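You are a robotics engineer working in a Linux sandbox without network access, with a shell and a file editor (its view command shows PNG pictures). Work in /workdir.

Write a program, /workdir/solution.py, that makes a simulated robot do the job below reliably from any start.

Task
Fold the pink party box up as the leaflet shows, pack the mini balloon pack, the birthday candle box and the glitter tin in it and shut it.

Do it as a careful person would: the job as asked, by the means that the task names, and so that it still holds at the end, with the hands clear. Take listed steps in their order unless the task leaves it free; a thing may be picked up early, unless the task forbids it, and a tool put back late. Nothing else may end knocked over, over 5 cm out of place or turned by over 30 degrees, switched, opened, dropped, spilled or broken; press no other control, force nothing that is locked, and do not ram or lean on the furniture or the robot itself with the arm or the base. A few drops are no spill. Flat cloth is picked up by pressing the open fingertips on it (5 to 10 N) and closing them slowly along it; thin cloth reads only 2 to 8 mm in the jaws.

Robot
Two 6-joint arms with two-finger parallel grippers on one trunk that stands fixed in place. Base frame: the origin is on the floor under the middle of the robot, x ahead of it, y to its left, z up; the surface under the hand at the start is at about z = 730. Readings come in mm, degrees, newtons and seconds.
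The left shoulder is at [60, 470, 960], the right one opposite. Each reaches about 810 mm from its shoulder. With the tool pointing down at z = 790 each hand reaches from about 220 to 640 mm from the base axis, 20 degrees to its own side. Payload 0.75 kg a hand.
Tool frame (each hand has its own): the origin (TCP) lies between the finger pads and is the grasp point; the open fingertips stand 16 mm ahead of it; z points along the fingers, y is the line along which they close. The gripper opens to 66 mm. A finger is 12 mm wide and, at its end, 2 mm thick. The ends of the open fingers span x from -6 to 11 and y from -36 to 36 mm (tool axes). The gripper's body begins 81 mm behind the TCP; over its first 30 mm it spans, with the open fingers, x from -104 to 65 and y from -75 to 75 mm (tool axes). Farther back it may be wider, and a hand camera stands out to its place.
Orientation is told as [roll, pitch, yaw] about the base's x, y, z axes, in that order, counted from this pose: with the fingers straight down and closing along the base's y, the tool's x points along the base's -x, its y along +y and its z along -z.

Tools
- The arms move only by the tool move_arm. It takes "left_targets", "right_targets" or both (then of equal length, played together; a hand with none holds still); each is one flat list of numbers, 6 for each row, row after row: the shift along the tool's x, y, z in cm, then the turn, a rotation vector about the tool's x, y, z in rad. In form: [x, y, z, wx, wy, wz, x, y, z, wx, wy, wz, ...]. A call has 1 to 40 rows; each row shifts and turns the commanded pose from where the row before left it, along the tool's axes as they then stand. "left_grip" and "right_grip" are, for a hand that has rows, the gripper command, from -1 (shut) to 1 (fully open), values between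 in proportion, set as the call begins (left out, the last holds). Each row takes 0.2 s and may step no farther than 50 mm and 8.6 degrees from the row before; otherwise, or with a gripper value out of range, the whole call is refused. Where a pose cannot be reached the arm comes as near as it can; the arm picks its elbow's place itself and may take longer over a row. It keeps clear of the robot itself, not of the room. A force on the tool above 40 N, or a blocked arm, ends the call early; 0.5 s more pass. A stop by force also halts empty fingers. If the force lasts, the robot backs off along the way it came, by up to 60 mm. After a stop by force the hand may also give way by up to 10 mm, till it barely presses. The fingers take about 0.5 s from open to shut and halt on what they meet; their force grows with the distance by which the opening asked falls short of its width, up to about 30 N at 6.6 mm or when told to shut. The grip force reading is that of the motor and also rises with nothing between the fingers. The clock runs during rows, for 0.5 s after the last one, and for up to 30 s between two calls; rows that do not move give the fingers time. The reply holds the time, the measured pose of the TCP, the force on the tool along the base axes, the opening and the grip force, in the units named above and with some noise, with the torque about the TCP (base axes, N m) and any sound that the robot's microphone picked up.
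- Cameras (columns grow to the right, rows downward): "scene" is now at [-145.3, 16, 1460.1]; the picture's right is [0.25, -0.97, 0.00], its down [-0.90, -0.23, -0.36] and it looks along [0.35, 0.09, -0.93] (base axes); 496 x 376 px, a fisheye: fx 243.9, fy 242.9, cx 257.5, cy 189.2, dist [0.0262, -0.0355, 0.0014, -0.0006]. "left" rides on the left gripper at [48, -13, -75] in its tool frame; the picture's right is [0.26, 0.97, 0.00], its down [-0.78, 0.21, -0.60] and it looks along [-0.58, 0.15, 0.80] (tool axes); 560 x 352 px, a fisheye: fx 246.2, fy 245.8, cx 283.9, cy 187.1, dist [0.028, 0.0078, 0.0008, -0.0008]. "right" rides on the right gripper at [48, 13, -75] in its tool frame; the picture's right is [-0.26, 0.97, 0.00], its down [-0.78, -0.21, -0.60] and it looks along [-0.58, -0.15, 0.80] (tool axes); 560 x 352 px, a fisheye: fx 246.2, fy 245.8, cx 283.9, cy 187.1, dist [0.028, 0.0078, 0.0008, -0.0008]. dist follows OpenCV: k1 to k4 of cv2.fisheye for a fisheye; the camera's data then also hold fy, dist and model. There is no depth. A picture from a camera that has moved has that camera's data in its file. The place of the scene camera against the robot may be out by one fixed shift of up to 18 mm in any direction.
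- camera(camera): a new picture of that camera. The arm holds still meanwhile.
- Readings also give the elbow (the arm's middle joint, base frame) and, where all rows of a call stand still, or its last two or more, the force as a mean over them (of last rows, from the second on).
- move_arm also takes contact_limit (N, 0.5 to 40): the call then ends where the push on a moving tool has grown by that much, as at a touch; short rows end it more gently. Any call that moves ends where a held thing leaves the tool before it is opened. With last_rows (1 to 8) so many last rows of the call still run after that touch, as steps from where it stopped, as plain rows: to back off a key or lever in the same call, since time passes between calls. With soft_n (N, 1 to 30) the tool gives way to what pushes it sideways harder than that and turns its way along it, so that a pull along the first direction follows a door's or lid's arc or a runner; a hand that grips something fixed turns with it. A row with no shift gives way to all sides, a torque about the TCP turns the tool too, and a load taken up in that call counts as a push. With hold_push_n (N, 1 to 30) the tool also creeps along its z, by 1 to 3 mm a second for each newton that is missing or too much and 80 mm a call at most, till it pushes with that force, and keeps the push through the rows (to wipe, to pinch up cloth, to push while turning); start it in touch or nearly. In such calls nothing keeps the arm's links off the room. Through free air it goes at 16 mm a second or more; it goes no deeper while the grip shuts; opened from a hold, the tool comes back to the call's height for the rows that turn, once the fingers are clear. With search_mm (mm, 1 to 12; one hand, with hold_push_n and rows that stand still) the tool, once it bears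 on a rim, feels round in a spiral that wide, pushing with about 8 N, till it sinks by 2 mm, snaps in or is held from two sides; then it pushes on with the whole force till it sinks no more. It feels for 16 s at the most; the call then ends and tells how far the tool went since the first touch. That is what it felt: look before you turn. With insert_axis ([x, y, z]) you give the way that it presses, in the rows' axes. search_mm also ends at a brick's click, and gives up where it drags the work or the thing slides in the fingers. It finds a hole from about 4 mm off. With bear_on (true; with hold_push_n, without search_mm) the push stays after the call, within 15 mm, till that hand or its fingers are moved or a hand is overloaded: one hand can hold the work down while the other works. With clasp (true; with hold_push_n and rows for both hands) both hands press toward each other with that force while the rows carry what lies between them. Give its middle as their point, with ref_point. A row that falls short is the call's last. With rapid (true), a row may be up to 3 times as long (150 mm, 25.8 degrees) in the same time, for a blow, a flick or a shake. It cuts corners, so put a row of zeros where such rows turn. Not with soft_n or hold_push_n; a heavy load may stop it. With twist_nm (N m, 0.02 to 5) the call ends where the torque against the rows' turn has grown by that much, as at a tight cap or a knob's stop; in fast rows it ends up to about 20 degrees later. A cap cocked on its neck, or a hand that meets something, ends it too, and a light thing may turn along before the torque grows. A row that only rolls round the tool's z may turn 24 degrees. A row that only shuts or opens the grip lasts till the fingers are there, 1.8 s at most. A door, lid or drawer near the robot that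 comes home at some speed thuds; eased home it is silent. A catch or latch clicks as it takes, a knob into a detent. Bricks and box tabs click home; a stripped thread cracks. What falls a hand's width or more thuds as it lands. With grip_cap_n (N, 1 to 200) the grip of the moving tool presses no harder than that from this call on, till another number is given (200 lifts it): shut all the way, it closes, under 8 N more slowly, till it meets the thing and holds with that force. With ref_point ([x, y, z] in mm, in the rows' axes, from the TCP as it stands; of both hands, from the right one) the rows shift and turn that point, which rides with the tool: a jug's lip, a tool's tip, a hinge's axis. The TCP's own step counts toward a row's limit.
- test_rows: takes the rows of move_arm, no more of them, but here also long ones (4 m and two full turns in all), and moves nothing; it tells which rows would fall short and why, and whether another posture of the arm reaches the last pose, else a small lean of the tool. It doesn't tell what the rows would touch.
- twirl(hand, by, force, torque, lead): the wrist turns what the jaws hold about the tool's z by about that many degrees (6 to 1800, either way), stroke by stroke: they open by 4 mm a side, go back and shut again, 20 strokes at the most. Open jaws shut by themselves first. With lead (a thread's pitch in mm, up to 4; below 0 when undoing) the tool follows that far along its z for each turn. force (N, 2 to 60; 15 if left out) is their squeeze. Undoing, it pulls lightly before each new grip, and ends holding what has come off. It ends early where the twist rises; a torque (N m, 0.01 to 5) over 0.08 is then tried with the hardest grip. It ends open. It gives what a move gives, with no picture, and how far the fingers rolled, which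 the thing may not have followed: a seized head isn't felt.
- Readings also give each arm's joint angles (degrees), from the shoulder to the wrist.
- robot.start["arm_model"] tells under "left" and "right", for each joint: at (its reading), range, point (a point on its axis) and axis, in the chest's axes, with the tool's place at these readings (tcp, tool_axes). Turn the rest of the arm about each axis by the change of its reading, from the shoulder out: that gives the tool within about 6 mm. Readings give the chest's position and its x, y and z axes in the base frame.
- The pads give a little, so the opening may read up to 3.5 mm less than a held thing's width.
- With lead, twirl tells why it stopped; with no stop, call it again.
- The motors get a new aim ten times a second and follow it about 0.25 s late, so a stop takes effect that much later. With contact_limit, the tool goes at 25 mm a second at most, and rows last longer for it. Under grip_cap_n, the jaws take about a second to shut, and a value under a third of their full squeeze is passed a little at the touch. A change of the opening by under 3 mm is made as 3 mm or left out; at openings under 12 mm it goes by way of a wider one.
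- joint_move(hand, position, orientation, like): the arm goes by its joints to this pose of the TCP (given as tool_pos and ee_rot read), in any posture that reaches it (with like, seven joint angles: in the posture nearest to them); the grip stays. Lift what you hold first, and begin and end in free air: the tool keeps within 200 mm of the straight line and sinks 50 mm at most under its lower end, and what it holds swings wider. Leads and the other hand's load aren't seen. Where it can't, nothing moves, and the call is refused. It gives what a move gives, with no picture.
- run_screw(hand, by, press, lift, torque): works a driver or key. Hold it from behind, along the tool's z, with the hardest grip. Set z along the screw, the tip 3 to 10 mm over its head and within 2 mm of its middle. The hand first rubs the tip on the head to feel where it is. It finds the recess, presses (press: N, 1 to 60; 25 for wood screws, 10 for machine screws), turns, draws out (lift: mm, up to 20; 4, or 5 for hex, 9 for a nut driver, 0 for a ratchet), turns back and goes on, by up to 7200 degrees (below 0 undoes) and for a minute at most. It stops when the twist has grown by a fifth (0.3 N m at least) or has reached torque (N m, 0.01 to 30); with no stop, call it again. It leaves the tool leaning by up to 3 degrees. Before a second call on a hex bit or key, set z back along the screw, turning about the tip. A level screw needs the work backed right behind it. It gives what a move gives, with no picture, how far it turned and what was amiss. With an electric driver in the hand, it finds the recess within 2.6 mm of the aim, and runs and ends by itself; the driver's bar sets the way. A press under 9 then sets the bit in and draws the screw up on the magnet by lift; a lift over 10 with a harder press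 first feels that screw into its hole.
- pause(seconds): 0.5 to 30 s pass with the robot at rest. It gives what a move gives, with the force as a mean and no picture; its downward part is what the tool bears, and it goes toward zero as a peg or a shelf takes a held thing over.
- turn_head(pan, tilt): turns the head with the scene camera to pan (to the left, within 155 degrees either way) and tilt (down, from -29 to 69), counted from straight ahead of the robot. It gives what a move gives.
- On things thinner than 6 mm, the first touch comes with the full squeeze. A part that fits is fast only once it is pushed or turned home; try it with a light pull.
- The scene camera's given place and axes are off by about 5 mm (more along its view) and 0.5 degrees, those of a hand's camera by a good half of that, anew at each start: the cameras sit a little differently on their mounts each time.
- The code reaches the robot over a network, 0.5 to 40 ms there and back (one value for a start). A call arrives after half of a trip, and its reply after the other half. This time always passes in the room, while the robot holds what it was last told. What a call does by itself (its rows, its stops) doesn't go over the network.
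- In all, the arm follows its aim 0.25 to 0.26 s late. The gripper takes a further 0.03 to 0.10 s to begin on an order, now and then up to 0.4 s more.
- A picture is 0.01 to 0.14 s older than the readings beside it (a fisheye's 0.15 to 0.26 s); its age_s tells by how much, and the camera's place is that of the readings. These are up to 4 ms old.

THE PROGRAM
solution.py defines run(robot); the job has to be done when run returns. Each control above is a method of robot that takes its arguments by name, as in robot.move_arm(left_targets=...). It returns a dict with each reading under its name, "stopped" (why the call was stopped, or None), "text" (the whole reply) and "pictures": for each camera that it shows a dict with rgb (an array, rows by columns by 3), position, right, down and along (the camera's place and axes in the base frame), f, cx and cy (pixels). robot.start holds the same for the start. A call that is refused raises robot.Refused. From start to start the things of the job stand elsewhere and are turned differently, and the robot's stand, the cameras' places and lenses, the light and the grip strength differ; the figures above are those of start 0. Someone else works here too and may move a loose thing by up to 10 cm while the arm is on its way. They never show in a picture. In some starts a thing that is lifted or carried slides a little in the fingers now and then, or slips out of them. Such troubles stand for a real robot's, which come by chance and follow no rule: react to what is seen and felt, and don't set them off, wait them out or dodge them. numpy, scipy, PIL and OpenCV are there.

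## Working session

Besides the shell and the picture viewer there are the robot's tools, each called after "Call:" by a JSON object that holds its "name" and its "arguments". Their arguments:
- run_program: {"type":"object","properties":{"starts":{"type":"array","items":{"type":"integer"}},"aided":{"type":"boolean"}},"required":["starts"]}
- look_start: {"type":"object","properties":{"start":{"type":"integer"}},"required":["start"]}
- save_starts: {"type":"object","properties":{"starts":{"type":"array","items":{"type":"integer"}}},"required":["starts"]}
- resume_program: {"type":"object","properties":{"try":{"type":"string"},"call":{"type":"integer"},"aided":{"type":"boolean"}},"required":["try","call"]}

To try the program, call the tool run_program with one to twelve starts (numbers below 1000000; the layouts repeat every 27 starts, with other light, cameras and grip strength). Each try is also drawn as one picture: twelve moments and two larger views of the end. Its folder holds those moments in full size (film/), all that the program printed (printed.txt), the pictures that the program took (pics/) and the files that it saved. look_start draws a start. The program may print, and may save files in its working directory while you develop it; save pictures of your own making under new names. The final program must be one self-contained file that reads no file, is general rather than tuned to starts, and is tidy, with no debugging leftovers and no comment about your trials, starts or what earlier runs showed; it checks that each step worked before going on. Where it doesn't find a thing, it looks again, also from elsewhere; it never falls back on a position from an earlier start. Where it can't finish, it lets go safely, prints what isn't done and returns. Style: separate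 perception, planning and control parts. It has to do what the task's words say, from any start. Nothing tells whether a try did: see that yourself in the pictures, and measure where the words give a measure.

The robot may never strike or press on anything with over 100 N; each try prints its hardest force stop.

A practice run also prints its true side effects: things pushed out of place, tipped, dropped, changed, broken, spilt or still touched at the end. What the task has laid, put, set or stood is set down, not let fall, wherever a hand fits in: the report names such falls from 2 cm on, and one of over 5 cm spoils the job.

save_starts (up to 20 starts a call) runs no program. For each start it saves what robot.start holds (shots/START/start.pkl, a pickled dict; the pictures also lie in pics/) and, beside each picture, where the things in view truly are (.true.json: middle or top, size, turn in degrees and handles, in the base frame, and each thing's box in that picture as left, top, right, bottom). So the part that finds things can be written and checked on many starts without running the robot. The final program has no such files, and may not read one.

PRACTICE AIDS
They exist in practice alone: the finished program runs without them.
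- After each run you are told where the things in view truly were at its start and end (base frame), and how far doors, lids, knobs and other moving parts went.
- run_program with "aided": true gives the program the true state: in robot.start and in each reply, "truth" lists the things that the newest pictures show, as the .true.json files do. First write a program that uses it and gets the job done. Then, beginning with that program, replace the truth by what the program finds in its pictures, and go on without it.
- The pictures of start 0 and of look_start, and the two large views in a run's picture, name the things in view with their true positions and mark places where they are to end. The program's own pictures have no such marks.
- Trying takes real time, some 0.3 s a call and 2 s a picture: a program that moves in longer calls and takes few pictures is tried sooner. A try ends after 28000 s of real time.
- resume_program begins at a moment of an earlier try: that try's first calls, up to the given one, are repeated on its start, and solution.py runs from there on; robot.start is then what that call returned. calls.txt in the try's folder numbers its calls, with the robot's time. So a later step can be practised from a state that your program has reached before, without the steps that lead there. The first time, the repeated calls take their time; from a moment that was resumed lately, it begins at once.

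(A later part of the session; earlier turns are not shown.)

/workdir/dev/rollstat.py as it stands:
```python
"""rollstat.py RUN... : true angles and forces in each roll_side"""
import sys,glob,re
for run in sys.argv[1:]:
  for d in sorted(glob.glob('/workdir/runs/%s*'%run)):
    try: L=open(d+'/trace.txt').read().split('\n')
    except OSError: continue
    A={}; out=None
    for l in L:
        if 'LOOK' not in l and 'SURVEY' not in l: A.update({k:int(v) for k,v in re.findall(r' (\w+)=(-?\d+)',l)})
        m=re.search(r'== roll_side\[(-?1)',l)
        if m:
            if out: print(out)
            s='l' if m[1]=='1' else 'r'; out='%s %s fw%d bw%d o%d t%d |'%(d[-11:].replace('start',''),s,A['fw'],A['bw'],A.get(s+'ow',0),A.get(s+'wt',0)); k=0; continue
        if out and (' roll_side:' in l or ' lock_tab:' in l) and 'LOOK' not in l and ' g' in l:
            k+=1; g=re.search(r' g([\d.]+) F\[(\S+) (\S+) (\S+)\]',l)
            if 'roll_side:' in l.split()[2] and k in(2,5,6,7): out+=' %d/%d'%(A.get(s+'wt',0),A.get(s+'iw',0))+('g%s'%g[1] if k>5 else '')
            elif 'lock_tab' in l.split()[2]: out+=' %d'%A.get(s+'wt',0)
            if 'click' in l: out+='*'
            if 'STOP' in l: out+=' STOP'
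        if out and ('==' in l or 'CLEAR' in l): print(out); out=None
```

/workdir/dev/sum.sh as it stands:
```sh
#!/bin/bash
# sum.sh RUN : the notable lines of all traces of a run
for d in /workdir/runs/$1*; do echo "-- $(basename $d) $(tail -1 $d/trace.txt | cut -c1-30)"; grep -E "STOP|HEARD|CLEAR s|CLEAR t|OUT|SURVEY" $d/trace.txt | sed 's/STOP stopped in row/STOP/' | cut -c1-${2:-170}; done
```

```bash
cd /workdir; ls; wc -l src/*.py; dev/sum.sh 094; python3 dev/rollstat.py 094
```

```text
dev
dry.sh
final
log.pkl
old
pics
runs
shots
solution.py
src
start0
v
   92 src/box.py
  279 src/control.py
   95 src/geom.py
   83 src/kinematics.py
  256 src/plan.py
  111 src/room.py
  326 src/sight.py
  664 src/steps.py
   99 src/watch.py
 2005 total
-- 094_start120 501 809s park<clear_hands:619 
265 427s lock_tab:385<roll_side l [-10 82 20] e[4 1 3] g10.4 F[-6 10 7] lwt=82 liw=99 rfe=90 HEARD click
306 485s lock_tab:385<roll_side r [-12 -80 25] e[4 -0 8] g9.8 F[-7 -21 8] rwt=81 riw=99 HEARD click
-- 094_start121 514 823s park<clear_hands:619 
275 435s lock_tab:385<roll_side l [-15 83 19] e[1 0 2] g10.4 F[-5 8 7] lwt=85 liw=96 HEARD click
316 493s lock_tab:385<roll_side r [-12 -78 26] e[5 -0 9] g9.9 F[-7 -18 7] rwt=86 riw=94 HEARD click
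-- 094_start122 504 832s park<clear_hands:619 
261 428s lock_tab:385<roll_side l [-13 80 19] e[3 0 2] g10.5 F[-5 9 6] lwt=86 liw=94 HEARD click
302 486s lock_tab:385<roll_side r [-14 -81 24] e[2 1 7] g10.0 F[-8 -20 7] rwt=91 riw=90 HEARD click
-- 094_start123 522 840s park<clear_hands:619 
269 430s lock_tab:385<roll_side l [-14 84 18] e[3 0 1] g10.7 F[-6 9 6] lwt=81 liw=100 HEARD click
312 491s lock_tab:391<roll_side r [-14 -76 21] e[3 2 6] g9.8 F[7 14 0]  HEARD click
-- 094_start124 513 814s park<clear_hands:619 
265 426s lock_tab:385<roll_side l [-6 80 20] e[2 2 3] g10.4 F[-6 8 6] lwt=84 liw=96 HEARD click
303 478s roll_side:374<close_right_side r [-9 -71 25] e[-0 -1 5] g29.8 F[5 10 2] riw=50 STOP 1 (right hand): the held thing left the tool; the commanded pose 
308 486s lock_tab:385<roll_side r [-8 -81 20] e[1 -0 3] g10.4 F[-7 -19 7] rwt=82 riw=98 HEARD click
-- 094_start125 518 833s park<clear_hands:619 
279 444s lock_tab:385<roll_side l [-11 83 17] e[1 1 1] g10.6 F[-7 9 4] lwt=82 liw=99 HEARD click
320 503s lock_tab:385<roll_side r [-10 -79 22] e[2 1 5] g9.9 F[-7 -18 6] rwt=82 riw=98 HEARD click
-- 094_start126 504 804s park<clear_hands:619 
265 425s lock_tab:385<roll_side l [-6 80 18] e[5 2 1] g10.3 F[-5 8 7] lwt=82 liw=98 HEARD click
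306 483s lock_tab:385<roll_side r [-9 -82 23] e[3 0 5] g9.9 F[-7 -18 6] rwt=84 riw=97 HEARD click
-- 094_start127 501 813s park<clear_hands:619 
265 426s lock_tab:385<roll_side l [-12 83 20] e[2 1 3] g10.3 F[-5 8 7] lwt=81 liw=99 HEARD click
306 485s lock_tab:385<roll_side r [-8 -78 23] e[4 -1 6] g9.9 F[-8 -20 7] rwt=82 riw=99 HEARD click
-- 094_start128 527 869s park<clear_hands:619 
265 430s lock_tab:385<roll_side l [-23 88 18] e[1 1 1] g10.5 F[-7 10 6] lwt=81 liw=99 HEARD click
306 488s lock_tab:385<roll_side r [-18 -73 23] e[4 0 6] g9.9 F[-7 -18 7] rwt=81 riw=99 HEARD click
486 780s CLEAR the left arm does not reach [272. 129. 780.]
507 828s SURVEY [317 107 3] true[325 100 2] lid=76(77) tf=97(100)
-- 094_start129 503 820s park<clear_hands:619 
261 428s lock_tab:385<roll_side l [-12 81 18] e[1 1 2] g10.1 F[-6 8 5] lwt=82 liw=98 HEARD click
302 486s lock_tab:385<roll_side r [-11 -80 23] e[3 0 6] g9.8 F[-1 -5 6] rwt=84 riw=96 HEARD click
94_120 l fw89 bw88 o43 t36 | 99/11 99/51 99/61g24.1 71/109g9.8 82* 82
94_120 r fw89 bw88 o48 t42 | 99/9 99/48 99/61g21.6 70/110g9.8 81* 81
94_121 l fw87 bw87 o42 t40 | 99/13 99/54 94/66g23.2 70/110g9.9 85* 85
94_121 r fw87 bw87 o46 t39 | 99/9 99/49 99/60g22.0 70/110g9.9 86* 86
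94_122 l fw87 bw86 o43 t37 | 98/10 98/53 98/61g24.0 70/110g10.0 86* 86
94_122 r fw87 bw86 o37 t40 | 99/9 99/50 99/61g22.2 70/110g10.0 91* 91
94_123 l fw88 bw87 o43 t37 | 99/10 99/52 96/63g24.1 71/109g10.0 81* 81
94_123 r fw88 bw87 o36 t40 | 99/10 99/47 99/60g22.4 76/96g13.7 73 78 78* 81 81
94_124 l fw88 bw87 o42 t39 | 98/10 98/52 93/67g22.6 71/109g10.0 84* 84
94_124 r fw88 bw87 o44 t40 | 99/10 99/50 STOP 99/50g50.0 99/50g29.8 82* 82
94_125 l fw88 bw86 o45 t40 | 99/10 99/54 92/68g23.7 71/109g9.8 82* 82
94_125 r fw88 bw86 o48 t38 | 99/10 99/48 96/63g22.7 70/110g10.1 82* 82
94_126 l fw86 bw86 o41 t40 | 98/12 98/54 98/62g23.7 70/110g10.1 82* 82
94_126 r fw86 bw86 o44 t40 | 99/10 99/51 91/69g21.6 70/110g9.9 84* 84
94_127 l fw88 bw87 o43 t38 | 99/11 99/53 94/66g22.9 71/109g9.9 81* 81
94_127 r fw88 bw87 o44 t40 | 99/10 99/48 99/59g23.1 70/109g10.3 82* 82
94_128 l fw88 bw88 o43 t38 | 99/11 99/51 90/71g22.6 71/110g9.6 81* 81
94_128 r fw88 bw88 o45 t40 | 99/10 99/50 99/60g22.9 70/109g10.2 81* 81
94_129 l fw86 bw84 o44 t40 | 98/10 98/52 93/67g23.4 70/110g10.1 82* 82
94_129 r fw86 bw87 o46 t39 | 99/8 99/48 95/64g22.0 69/111g10.1 84* 84
```

```bash
cd /workdir; cat src/steps.py
```

```text
from watch import *

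# ---------------------------------------------------------------------------
# The job, step by step
# ---------------------------------------------------------------------------

LANDING = np.array([335.0, 170.0, 18.0])
WORKPLACE = np.array([350.0, 158.0, 0.0])
PACKING_PLACE = np.array([335.0, 112.0, 44.0])
CLOSING_PLACE = np.array([315.0, 105.0, 0.0])
SETTING_TIME = 8.0
TABLE_FRICTION = 0.45
DRAG_PRESS = 14.0


def side_creases(side):
    return [f"{SIDE_NAME[side]} {part}" for part in ("outer wall", "wall top", "inner wall")]


def ears_of(side):
    return [f"{SIDE_NAME[side]} {end} ear" for end in ("front", "back")]


def closed_side(side):
    return dict(zip(side_creases(side) + ears_of(side), (90, 83, 97, 90, 90)))


class Job(Lookout):

    def __init__(self, robot):
        super().__init__(robot)
        self.first_place = None
        self.spot = np.array([5.0, 0.0, CARD])

    def approach(self, arm, plan, gap, lifted=False):
        """Takes the hand to the pose that `plan` gives for the box, and on if the box then shows elsewhere."""
        for _ in range(3):
            target = plan(self.box)
            self.swing(arm, target, gap=gap, grip_cap_n=200)
            self.look(arm, lifted=lifted)
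            if gap_between(plan(self.box), target)[0] < 14:
                return
        raise Trouble("the box does not stay in its place")

    def pinch(self, arm):
        self.grip(arm, 0, still=3, grip_cap_n=200)
        self.check_hold(arm)

    @staticmethod
    def check_hold(arm, least=0.5):
        if arm.gap < least:
            raise Trouble(f"the {arm.side} hand does not hold the card")

    def check_fold(self, name, least):
        if self.box.angles[name] < least:
            raise Trouble(f"the {name} stands at only {self.box.angles[name]:.0f} degrees")

    @contextmanager
    def carrying(self, arm, set_down):
        """If a step goes wrong while the hand still has its load, that is set down before the trouble is passed on."""
        try:
            yield
        except Trouble:
            if arm.gap > 0.5:
                self.back_out(self.other(arm))
                self.park(self.other(arm))
                set_down()
            raise
        finally:
            arm.carried = NOTHING

    # The front wall and the back wall

    def drag_blank(self):
        """Slides the blank under both fingertips to where the left hand can work on its front wall."""
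        arm, goal = self.left, np.array([np.clip(self.first_place[0] - 35, 364, 415), 220])
        for _ in range(4):
            if (np.abs(self.box.place[:2] - goal) < [14, 16]).all():
                return
            self.approach(arm, lambda box: raised(drag_stance(box), 70), OPENING)
            self.press(arm, drag_stance(self.box), DRAG_PRESS)
            way, start = np.array([*(goal - self.box.place[:2]), 0]), arm.hand
            arm.push = arm.push + DRAG_PRESS * TABLE_FRICTION * unit(way)
            self.move(arm, [pose(way + 4 * unit(way)) @ arm.goal], speed=60)
            self.box = Box(*(self.box.place + (arm.hand - start)[:3, 3] * [1, 1, 0]), self.box.angles)
            arm.push = -DRAG_PRESS * Z
            self.move(arm, [arm.hand])
            self.let_up(arm, [raised(arm.goal, 12), raised(arm.goal, 70)])
            self.look(arm)

    def lever_front_wall(self):
        """The jaws squeeze between the wall's edge and the card inside its crease, and the hand rolls."""
        arm, name = self.left, "front wall"
        panel, start = PANELS[name], np.radians(self.box.angles[name])
        self.approach(arm, lambda box: raised(lever_stance(box)[0], 45 + panel.length * np.sin(start)), OPENING)
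        stance, inset, span = lever_stance(self.box)
        out, axis = self.box.frame[:3, :3] @ panel.out, self.box.frame[:3, :3] @ panel.axis
        inner, fresh = -np.sign(stance[:3, 1] @ out), start < 0.15
        top = 55 if fresh else 52
        self.move(arm, [raised(stance, 30 + panel.length * np.sin(start))])
        self.press(arm, stance, 20)
        arm.rest_on(inner)
        self.move(arm, [pose(out * ((65.3 - span) / 2 + 1)) @ arm.goal], gap=0, grip_cap_n=13, still=6)
        hand, tip = arm.rest_on(inner)

        def at(roll):
            shift = inner * inset * (np.cos(start) - np.cos(start + np.radians(1.15 * roll))) / 2
            return hinge(tip, axis, roll) @ hand @ pose([0, shift, 0])
        if fresh:
            self.move(arm, [at(1.1)], still=1)
        self.move(arm, [at(r) for r in np.linspace(0, top, 11)[1:]], spin=40, still=2 if fresh else 18, grip_cap_n=10)
        if arm.gap > 35:
            rest = 0.6 * (np.degrees(start) + 1.15 * top) - 8
            self.roll_back(arm, inner, axis, 2, 4)
            self.roll_back(arm, inner, axis, top - 28, 7)
            self.let_up(arm, [raised(arm.hand, 15), raised(arm.hand, 55)])
        else:
            rest = 76
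            self.roll_back(arm, inner, axis, top + 6)
            self.let_go(arm, 40, 80)
        self.move(arm, [raised(stance, 100)], gap=OPENING)
        self.look(arm, expected={name: rest})

    def roll_back(self, arm, finger, axis, angle, widen=0):
        """The hand rolls back on one fingertip: lifted at a flat angle, that would take the card along."""
        hand, tip = arm.rest_on(finger)
        wider, arm.push = hand @ pose([0, -finger * widen / 2, 0]), -11 * Z
        grip = dict(gap=arm.gap + widen, grip_cap_n=200) if widen else {}
        self.move(arm, [hinge(tip, axis, -a) @ wider for a in np.linspace(0, angle, 2 + angle // 7)], spin=40, **grip)

    def raise_front_wall(self):
        """Pinches the wall, turns the blank straight and folds the wall far over. Keeps hold of it."""
        arm = self.left
        overhang = max(0, PANELS["front wall"].length * np.cos(np.radians(self.box.angles["front wall"])) - 24)
        self.approach(arm, lambda box: raised(pose(-overhang * box.frame[:3, 0]) @ wall_grip(box, 85), 70), OPENING)
        grip = wall_grip(self.box, 85)
        wide = pose(-overhang * self.box.frame[:3, 0]) @ grip
        self.move(arm, [raised(wide, 40), raised(wide, -1), raised(grip, -1)])
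        self.move(arm, [grip], gap=0, grip_cap_n=200, still=3)
        self.check_hold(arm)
        self.tow(arm, (360, 210, 0))
        self.move(arm, [wall_grip(self.box, a) for a in np.linspace(85, 141, 8)[1:]], spin=25)
        self.wait(SETTING_TIME)
        self.move(arm, [wall_grip(self.box, a) for a in np.linspace(141, 85, 8)[1:]], spin=25)
        self.box = self.box.folded({"front wall": 85})

    def hand_over(self):
        """The left hand lifts the front of the blank and the right one takes it by its right flap."""
        left, right, start, angles = self.left, self.right, self.box.place, self.box.angles

        def lifted(f):
            place = start + (np.array([340, 150, 0]) - start) * np.clip(1.4 * f - 0.4, 0, 1)
            return Box(*place, angles, pitched(255, -30 * min(1, 1.5 * f)))
        self.move(left, [wall_grip(lifted(f), 85) for f in np.linspace(0, 1, 9)[1:]], speed=70, spin=20)
        self.box = lifted(1)
        self.check_hold(left)
        self.approach(right, lambda box: backed(flap_grip(box, RIGHT, 132), 110), 56, lifted=True)
        self.move(right, [flap_grip(self.box, RIGHT, 132)])
        self.pinch(right)

    def lower_by_front_wall(self):
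        self.box = Box(345, 175, 0, self.box.angles)
        self.move(self.left, [wall_grip(self.box, 85)], speed=60, spin=20)

    def lower_by_flap(self):
        place = (345, 180, 0)
        self.move(self.right, [flap_lowered(place, *stage) for stage in ((150, 0, 0), (100, 19, 0), (40, 8, 17))], speed=70)
        self.box = Box(*place, self.box.angles)

    def lower_by_back_wall(self):
        stages = ((36, LANDING - [18, 0, 0], 62), (38, LANDING - [5, 0, 0], 30), (44, LANDING, 3))
        above, *down = (raised(back_grip(Box(*place, {"back wall": angle})), height) for angle, place, height in stages)
        self.move(self.left, [above], speed=90)
        self.move(self.left, down, speed=50)
        self.box = Box(*LANDING, self.box.angles)

    def hold_out(self, place, tilt):
        """The right hand carries the blank to that pose; it rolls a little, since the blank droops."""
        hold = flap_grip(Box(*place, tilt=tilt), RIGHT, 132)
        self.box = Box(*place, self.box.angles, tilt)
        self.move(self.right, [hinge(hold[:3, 3], self.box.frame[:3, 0], 4.5) @ hold], spin=25)
        self.check_hold(self.right)

    def crease_flap(self, side):
        """Bends a side flap up at the first crease of the wall's top, which then gives way before the second."""
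        arm, grip = self.arm_at(side), flap_grip(self.box, side, 141)
        self.move(arm, [grip])
        self.pinch(arm)
        bent = [hinge(apply(grip, 3 * Z), side * self.box.frame[:3, 0], a) @ grip for a in np.linspace(0, 104, 12)]
        self.move(arm, bent[1:], spin=35, speed=150)
        self.move(arm, bent[-2:4:-1], spin=35)
        self.let_go(arm, 40)
        self.box = self.box.folded({SIDE_NAME[side] + " wall top": 46})

    def crease_left_flap(self):
        self.hold_out((350, 25, 0), pitched(-5, 5, 165))
        self.approach(self.left, lambda box: backed(flap_grip(box, LEFT, 141), 90), 60, lifted=True)
        self.crease_flap(LEFT)

    def take_back_wall(self):
        """The right hand holds the blank out and the left one takes it by its back wall."""
        left, place, tilt = self.left, (330, 60, 22), pitched(-5, 22, 190)
        self.swing(left, raised(backed(back_grip(Box(*place, tilt=tilt)), 130), 30), gap=56)
        self.hold_out(place, tilt)
        self.approach(left, lambda box: backed(back_grip(box), 90), 56, lifted=True)
        self.move(left, [back_grip(self.box)])
        self.pinch(left)

    def crease_right_flap(self):
        self.grip(self.right, 20)
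        self.crease_flap(RIGHT)
        self.park(self.right)
        self.check_hold(self.left)

    def raise_back_wall(self):
        """Sets the blank down by its back wall and folds that far over."""
        arm, folding = self.left, np.array([362.0, 205, 6])

        def at(angle, place):
            return raised(back_grip(Box(*place, {"back wall": angle})), 1)
        self.lower_by_back_wall()
        self.move(arm, [at(a, LANDING + (folding - LANDING) * min(1, (a - 44) / 60))
                        for a in np.linspace(44, 138, 16)[1:]], spin=25)
        self.wait(SETTING_TIME)
        self.move(arm, [at(a, folding) for a in np.linspace(138, 86, 8)[1:]], spin=25)
        self.move(arm, [at(84, WORKPLACE)], speed=70)
        self.let_go(arm, 40)
        self.box = Box(*WORKPLACE, {"front wall": 80})
        self.look(arm, expected={"back wall": 78, "left wall top": 46, "right wall top": 46})

    def raise_long_walls(self):
        if self.box.angles["back wall"] < 60:
            self.drag_blank()
            for _ in range(5):
                if self.box.angles["front wall"] < 50:
                    self.lever_front_wall()
            self.check_fold("front wall", 45)
            self.raise_front_wall()
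            with self.carrying(self.left, self.lower_by_front_wall):
                self.hand_over()
            with self.carrying(self.right, self.lower_by_flap):
                self.let_go(self.left, 40, 110)
                self.box = self.box.folded({"front wall": 82})
                if self.box.angles["left wall top"] < 20:
                    self.crease_left_flap()
                self.take_back_wall()
            with self.carrying(self.left, self.lower_by_back_wall):
                self.crease_right_flap()
            self.raise_back_wall()
        self.check_fold("front wall", 65)
        self.check_fold("back wall", 65)

    # The ears

    def hold(self, side):
        """That side's hand holds the blank down on the table."""
        arm = self.arm_at(side)
        self.approach(arm, lambda box: backed(hold_down(box, side), 90), 60)
        self.press(arm, hold_down(self.box, side), 20)

    def fold_ear(self, side, end):
        arm, name = self.arm_at(side), f"{SIDE_NAME[side]} {end} ear"
        first = min(self.box.angles[name], 60)

        def start(box):
            return ear_push(box, side, end, first, away=EAR_GAP[end] / 2 - 3)
        self.approach(arm, lambda box: pose(side * 42 * box.frame[:3, 1] + 26 * Z) @ start(box), EAR_GAP[end])
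        self.move(arm, [start(self.box)])
        self.move(arm, [ear_push(self.box, side, end, a) for a in np.linspace(first, 143, 16)[1:]], speed=60)
        self.wait(SETTING_TIME)
        path = [ear_push(self.box, side, end, a, away=1) for a in np.linspace(143, 72, 6)[1:]]
        self.move(arm, path + [raised(path[-1], 60)], speed=80)
        self.look(arm, expected={name: 84})
        self.check_fold(name, 60)

    def fold_ears(self):
        for side, ends in ((RIGHT, ("back", "front")), (LEFT, ("front", "back"))):
            ends = [end for end in ends if self.box.angles[f"{SIDE_NAME[side]} {end} ear"] < 60]
            if ends:
                self.hold(-side)
                for end in ends:
                    self.fold_ear(side, end)
                if side == RIGHT:
                    self.release(self.left)

    # The side walls

    def tow(self, arm, place):
        """Slides the box by the wall that the hand holds."""
        grip = inverse(self.box.frame) @ arm.goal
        self.move(arm, [Box(*on).frame @ grip for on in np.linspace(self.box.place, place, 4)[1:]], speed=70)
        self.box = Box(*place, self.box.angles)

    def shift_box(self, place):
        """The left hand takes the box by its finished left wall and slides it. Keeps hold of it."""
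        arm = self.left
        self.approach(arm, lambda box: raised(wall_pinch(box, LEFT), 60), 36)
        self.move(arm, [raised(wall_pinch(self.box, LEFT), 40), wall_pinch(self.box, LEFT)])
        self.pinch(arm)
        self.tow(arm, place)

    def move_box(self, place):
        if (np.abs(self.box.place - place) > [12, 12, 6]).any():
            self.shift_box(place)
            self.let_go(self.left, 30, 60)

    def raise_side(self, side, slide=0.0):
        """Takes the side flap by its inner wall and draws the outer wall up, while the other hand slides the box."""
        arm, names = self.arm_at(side), side_creases(side)
        first, last = ((0, 88), (84, 28)) if side == LEFT else ((0, 60), (76, 20))

        def start(box):
            grip, edge = side_grip(box, side, *first), apply(box.frames()[names[2]], [-14, side * 197, CARD / 2])
            return pose(edge - apply(grip, -20 * Z)) @ grip
        self.approach(arm, lambda box: backed(start(box), 60), 40)
        box = self.box
        self.move(arm, [start(box), side_grip(box, side, *first)], speed=70)
        self.pinch(arm)
        shift = slide * box.frame[:3, 1]
        way = [pose(t * shift) @ side_grip(box, side, *(np.array(first) + t * np.subtract(last, first)))
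               for t in np.linspace(0, 1, 10)[1:]]
        self.move(arm, way, speed=60, partner=pose(shift) @ self.other(arm).goal if slide else None)
< truncated lines 323-355 >
... range(2):
            lean = self.box.angles["front wall"] - 90
            if lean < 0.5:
                return
            slack = 3 + min(lean, 3)
            gap += slack
            self.move(arm, [pose(-slack / 2 * self.box.frame[:3, 0]) @ arm.goal], gap=gap, still=2)
            self.look(self.other(arm))

    def roll_side(self, side):
        """Pushes the flap over the ears, then squeezes it till its tab locks. Ends with the open jaws astride the wall."""
        arm, names, box = self.arm_at(side), side_creases(side), self.box
        sweep = flap_sweep(box, side, OPENING)
        self.move(arm, sweep[:2], gap=OPENING)
        self.move(arm, sweep[2:] + [roll_push(box, side, (89, 94, 20), 42, OPENING)], speed=60)
        if (arm.hand - arm.goal)[2, 3] > 9:
            raise Trouble(f"the {names[2]} does not give way")
        for fold in (128, 141, 152):
            gap = 10 + 44 * np.sin(np.radians(fold))
            self.move(arm, [roll_push(box, side, (90, 96, fold - 96), 44, gap, -4)], gap=gap)
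        self.move(arm, [wall_squeeze(box, side, 18, 26, -5)], gap=0, still=3, grip_cap_n=20)
        self.check_hold(arm, 5)
        if arm.gap > 11:
            self.move(arm, [wall_squeeze(box, side, 18, gap, lean) for gap, lean in ((21, 2), (14, 8))], spin=12, still=2)
        self.lock_tab(side)

    def lock_tab(self, side):
        """Rolling the shut jaws inward draws the inner wall down along the outer one, till the tab clicks."""
        arm, box = self.arm_at(side), self.box
        for height in (18, 14, 11, 10, 10, 10):
            self.move(arm, [wall_squeeze(box, side, height, 9.5, -9)], spin=12, still=1, grip_cap_n=20)
            if "click" in self.heard:
                break
            self.move(arm, [wall_squeeze(box, side, height - 7, 9.5, -6)], speed=10, still=1, grip_cap_n=12)
            if "click" in self.heard:
                break
            self.move(arm, [wall_squeeze(box, side, height - 4, 9.5, 5)], spin=15, grip_cap_n=5)
        else:
            raise Trouble(f"the {SIDE_NAME[side]} tab does not lock")
        self.box = box.folded(closed_side(side))
        self.wait(SETTING_TIME / 2)
        self.move(arm, [arm.goal, wall_squeeze(box, side, 26, 9.5, 0)], gap=26, spin=15, speed=25, grip_cap_n=200)

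    def close_side(self, side):
        """Rolls a side wall, unless its tab has been heard to lock already."""
        if "click" not in self.heard:
            (self.close_left_side if side == LEFT else self.close_right_side)()
        self.box, self.heard = self.box.folded(closed_side(side)), ""

    def close_left_side(self):
        """Ends with the left hand holding the finished wall."""
        right = self.right
        if self.box.angles["left outer wall"] < 20:
            if not right.push.any():
                self.hold(RIGHT)
            self.raise_side(LEFT)
            self.release(right)
        else:
            self.approach(self.left, lambda box: flap_watch(box, LEFT), OPENING)
        self.draw_ears(RIGHT)
        self.roll_side(LEFT)
        self.pinch(self.left)
        self.let_up(right, [raised(right.hand, 12), raised(backed(right.hand, 60), 40)], gap=30)
        self.look(right, expected={name: 80 for name in ears_of(RIGHT)})

    def close_right_side(self):
        left, right = self.left, self.right
        if self.box.angles["right outer wall"] < 20:
            if left.gap > 12:
                self.shift_box(WORKPLACE)
            for end in ("back", "front"):
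                if self.box.angles[f"right {end} ear"] < 73:
                    self.fold_ear(RIGHT, end)
            self.tow(left, (318, 185, 0))
            self.raise_side(RIGHT, -80)
            self.let_go(left, 36, 70)
        else:
            self.move_box(CLOSING_PLACE)
            self.approach(right, lambda box: flap_watch(box, RIGHT), OPENING)
        self.hold_ridge(LEFT)
        self.look(right)
        self.roll_side(RIGHT)
        self.let_go(right, 28, 70)
        self.release(left)
        self.park(right)

    # The goods

    def hover_over(self, name, frame):
        """Brings the open jaws close over one of the goods, looking on the way. Returns its frame and the grasp's plan."""
        arm, (_, width, height) = self.right, GOODS[name]

        def seen_again():
            return self.locate(name, [self.view(arm)], apply(frame, height * Z), 120)
        for _ in range(6):
            self.swing(arm, raised(plan_grasp(arm, name, frame, self.box, self.spot)[0], 70), gap=OPENING)
            seen = seen_again()
            if seen is not None:
                frame, (pick, place) = seen, plan_grasp(arm, name, seen, self.box, self.spot)
                if gap_between(raised(pick, 70), arm.goal)[0] > 12 or abs(arm.reach(pick)[5] - arm.aim[5]) > 25:
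                    continue
                self.glide(arm, raised(pick, 22), gap=min(OPENING, width + 22))
                seen = seen_again()
                if seen is not None and gap_between(seen, frame)[0] < 4:
                    return frame, pick, place
            frame = self.find(name) if seen is None else seen
        raise Trouble(f"the {name} does not stay in its place")

    def pick_up(self, name, frame):
        """Shuts the jaws on one of the goods. Returns that pose of the hand, and the one in the box for setting it down."""
        arm, (frame, pick, place) = self.right, self.hover_over(name, frame)
        self.lower(arm, pick, speed=40)
        self.grip(arm, 0, still=5, grip_cap_n=14)
        self.check_carried(name)
        arm.carried = apply(inverse(pick) @ frame, goods_rim(name))
        return pick, place

    def check_carried(self, name):
        if abs(self.right.gap - GOODS[name][1]) > 8:
            raise Trouble(f"the {name} is not in the hand")

    def lay(self, hand, height):
        """Comes down from that height to a pose, opens the jaws a little and leaves upwards."""
        arm = self.right
        self.glide(arm, raised(hand, height))
        self.lower(arm, raised(hand, 0.5), speed=50)
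        arm.carried = NOTHING
        self.grip(arm, arm.gap + 10, still=2, grip_cap_n=200)
        self.move(arm, [raised(hand, height + 25), raised(hand, height + 60)])

    def put_back(self, pick):
        arm = self.right
        self.move(arm, [raised(arm.hand, max(0, TABLE + 95 - arm.hand[2, 3]))])
        self.swing(arm, raised(pick, 70))
        self.lay(pick, 20)

    def lies_in_box(self, name):
        """Looks into the box for one of the goods. If it is there, the next one is to go on top of it or beside it."""
        arm, height, (x, _, level) = self.right, GOODS[name][2], self.spot
        self.swing(arm, self.box.frame @ goods_grip(pose([x, 0, 120]), 26), gap=OPENING)
        frame = self.locate(name, [self.view(arm)], apply(self.box.frame, self.spot + height * Z), 70, (TABLE + level,))
        if frame is None:
            return False
        along, across, _ = apply(inverse(self.box.frame), frame[:3, 3])
        if abs(along) > 45 or abs(across) > 70:
            return False
        stacked = level == CARD or abs(across - self.spot[1]) < 28
        self.spot = np.array([x, np.clip(across, -30, 30), level + height] if stacked else [x, -15 * np.sign(across), level])
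        return True

    def pack(self, name):
        arm, level = self.right, self.spot[2]
        self.move_box(PACKING_PLACE)
        self.park(self.left)
        frame = self.find(name)
        if np.linalg.norm(frame[:2, 3] - self.box.place[:2]) < 110 and self.lies_in_box(name):
            return
        pick, place = self.pick_up(name, frame)
        with self.carrying(arm, partial(self.put_back, pick)):
            self.move(arm, [raised(pick, 80)])
            self.approach(arm, lambda box: raised(box.frame @ place, 90 - level), None)
            self.check_carried(name)
            self.lay(self.box.frame @ place, 60 - level)
        if not self.lies_in_box(name):
            raise Trouble(f"the {name} is not in the box")

    # The lid

    def bend_flap(self, name, side, top, slope):
        """Pinches a flap of the lid by its corner and turns it about its crease."""
        arm, first = self.arm_at(side), self.box.angles[name]
        self.approach(arm, lambda box: backed(corner_grip(box, name, side, first, slope), 55), 30)
        box, rest = self.box, 0.59 * top - 8
        self.move(arm, [corner_grip(box, name, side, first, slope)], speed=70)
        self.pinch(arm)
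        self.move(arm, [corner_grip(box, name, side, a, slope) for a in np.linspace(first, top, 9)[1:]], spin=30, still=5)
        self.move(arm, [corner_grip(box, name, side, a, slope) for a in np.linspace(top, rest, 5)[1:]], spin=40)
        self.let_go(arm, 20, 45)
        self.look(arm, expected={name: rest})
        self.check_fold(name, 18)

    def crimp_flap(self, name, side, top, slope):
        """Folds a bent flap nearly flat on the lid, so that it springs back to a little over square."""
        arm, box = self.arm_at(side), self.box
        start = box.angles[name] - 8
        self.swing(arm, backed(crimp_grip(box, name, side, start, 38, slope), 40), gap=38)
        self.move(arm, [crimp_grip(box, name, side, a, 38, slope) for a in np.linspace(start, 128, 8)], speed=50)
        for angle in (145, top):
            gap = 1.5 + 34 * np.sin(np.radians(angle))
            self.move(arm, [crimp_grip(box, name, side, angle, gap, slope)], gap=gap, still=2, grip_cap_n=15)
        self.wait(SETTING_TIME)
        self.move(arm, [crimp_grip(box, name, side, 135, 40, slope)], gap=40, grip_cap_n=200)
        path = [crimp_grip(box, name, side, a, 40, slope) for a in (115, 95)]
        self.move(arm, path + [backed(path[-1], 50)])
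        self.look(arm, expected={name: 0.63 * (top - 7.6)})
        self.check_fold(name, 70)

    def fold_wing(self, side, bend_slope, crimp_slope):
        name = SIDE_NAME[side] + " lid wing"
        if self.box.angles[name] < 18:
            self.bend_flap(name, side, 75, bend_slope)
        if self.box.angles[name] < 70:
            self.crimp_flap(name, side, 160, crimp_slope)

    def fold_lid_flaps(self):
        self.park(self.right)
        self.move_box(CLOSING_PLACE)
        if self.box.angles["right lid wing"] < 70:
            self.hold_ridge(LEFT, 35)
            if self.box.angles["tuck flap"] < 18:
                self.bend_flap("tuck flap", RIGHT, 88, 16)
            self.fold_wing(RIGHT, 32, 70)
            self.release(self.left)
        self.hold_ridge(RIGHT, 35)
        self.fold_wing(LEFT, 26, 66)

    def tuck_lid(self):
        """One finger pushes the lid down while the other holds the tuck flap in, till that is behind the front wall."""
        arm, span = self.left, np.linalg.norm(np.subtract(*lid_span(self.box, 0, TUCKED)))
        if not self.right.push.any():
            self.move_box(CLOSING_PLACE)
            self.hold_ridge(RIGHT, 35)

        def start(box):
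            return lid_hand(box, box.angles["lid"], box.angles["tuck flap"] - 10, span, -1)
        self.approach(arm, lambda box: raised(start(box), 50), span)
        box, first = self.box, self.box.angles["lid"]
        self.move(arm, [start(box)], speed=60)
        states = [*np.linspace((first, box.angles["tuck flap"] - 10), (6, 80), 5)[1:], (10, 95), (16, 109)]
        states += [(lid, TUCKED) for lid in (24, 34, 44, 50, 57, 63, 70)]
        self.move(arm, [lid_hand(box, max(first, lid), tuck, span, -1) for lid, tuck in states], speed=50)
        self.move(arm, [lid_hand(box, 74, TUCKED, 50, 1)], gap=50)
        self.move(arm, [lid_hand(box, 77, TUCKED, OPENING, 1)], gap=OPENING)

    def shut_lid(self):
        arm = self.left
        if self.box.angles["lid"] < 70:
            self.tuck_lid()
        else:
            self.approach(arm, lambda box: raised(lid_hand(box, 77, TUCKED, OPENING, 1), 40), OPENING)
        self.move(arm, [lid_hand(self.box, a, TUCKED, OPENING, 1) for a in (83, 90)], speed=30)
        arm.push = -8 * Z
        self.grip(arm, OPENING)
        self.wait(SETTING_TIME)
        self.let_up(arm, [raised(arm.goal, 15), raised(arm.goal, 80)], speed=40)
        if self.right.push.any():
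            self.release(self.right)
        self.box = self.box.folded({"lid": 90, "tuck flap": 89})
        self.swing(arm, survey_pose(arm, self.box, SIDE_VIEW))
        self.look(arm, self.right, expected={"lid": 90})
        self.check_fold("lid", 83)

    # The whole

    def get_ready(self):
        self.calibrate()
        self.first_place = self.box.place

    def clear_hands(self):
        """Opens both hands and takes them out of the way, first the one that has more room."""
        arms = sorted((self.left, self.right), key=lambda arm: -way_out(arm, self.other(arm), self.box)[0])
        for action in (self.back_out, self.park):
            for arm in arms:
                try:
                    action(arm)
                except Trouble as trouble:
                    print(f"The {arm.side} hand is hindered: {trouble}")

    def back_out(self, arm):
        out = way_out(arm, self.other(arm), self.box)[1]
        arm.aim, arm.trim[:] = arm.joints.copy(), 0
        self.let_up(arm, [blend(arm.hand, out, 0.06)])
        self.move(arm, [arm.goal, arm.goal, out], gap=arm.gap + 16, grip_cap_n=200)

    def stages(self):
        """What each stage is called, what does it and which creases it works on."""
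        return [("finding the blank", self.get_ready, []),
                ("raising the front and back walls", self.raise_long_walls, ["back wall", "front wall", "left wall top", "right outer wall"]),
                ("folding in the ears", self.fold_ears, ears_of(LEFT) + ears_of(RIGHT)),
                ("rolling the left wall", partial(self.close_side, LEFT), side_creases(LEFT) + ears_of(RIGHT)),
                ("rolling the right wall", partial(self.close_side, RIGHT), side_creases(RIGHT) + ears_of(RIGHT)),
                *((f"packing the {name}", partial(self.pack, name), []) for name in GOODS),
                ("folding the lid's flaps", self.fold_lid_flaps, ["tuck flap", "left lid wing", "right lid wing"]),
                ("shutting the lid", self.shut_lid, ["lid", "tuck flap"])]

    def attempt(self, what, stage, creases, tries=4):
        for again in range(tries):
            try:
                if again:
                    self.survey(creases)
                stage()
                return True
            except Trouble as trouble:
                print(f"Trouble in {what}: {trouble}")
                self.clear_hands()
        return False

    def run(self):
        stages = self.stages()
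        while stages and self.attempt(*stages[0]):
            stages.pop(0)
        if stages:
            print("Not done: " + ", ".join(stage[0] for stage in stages) + ".")
        else:
            self.clear_hands()
            print("The box is folded, packed and shut.")


def run(robot):
    Job(robot).run()
```

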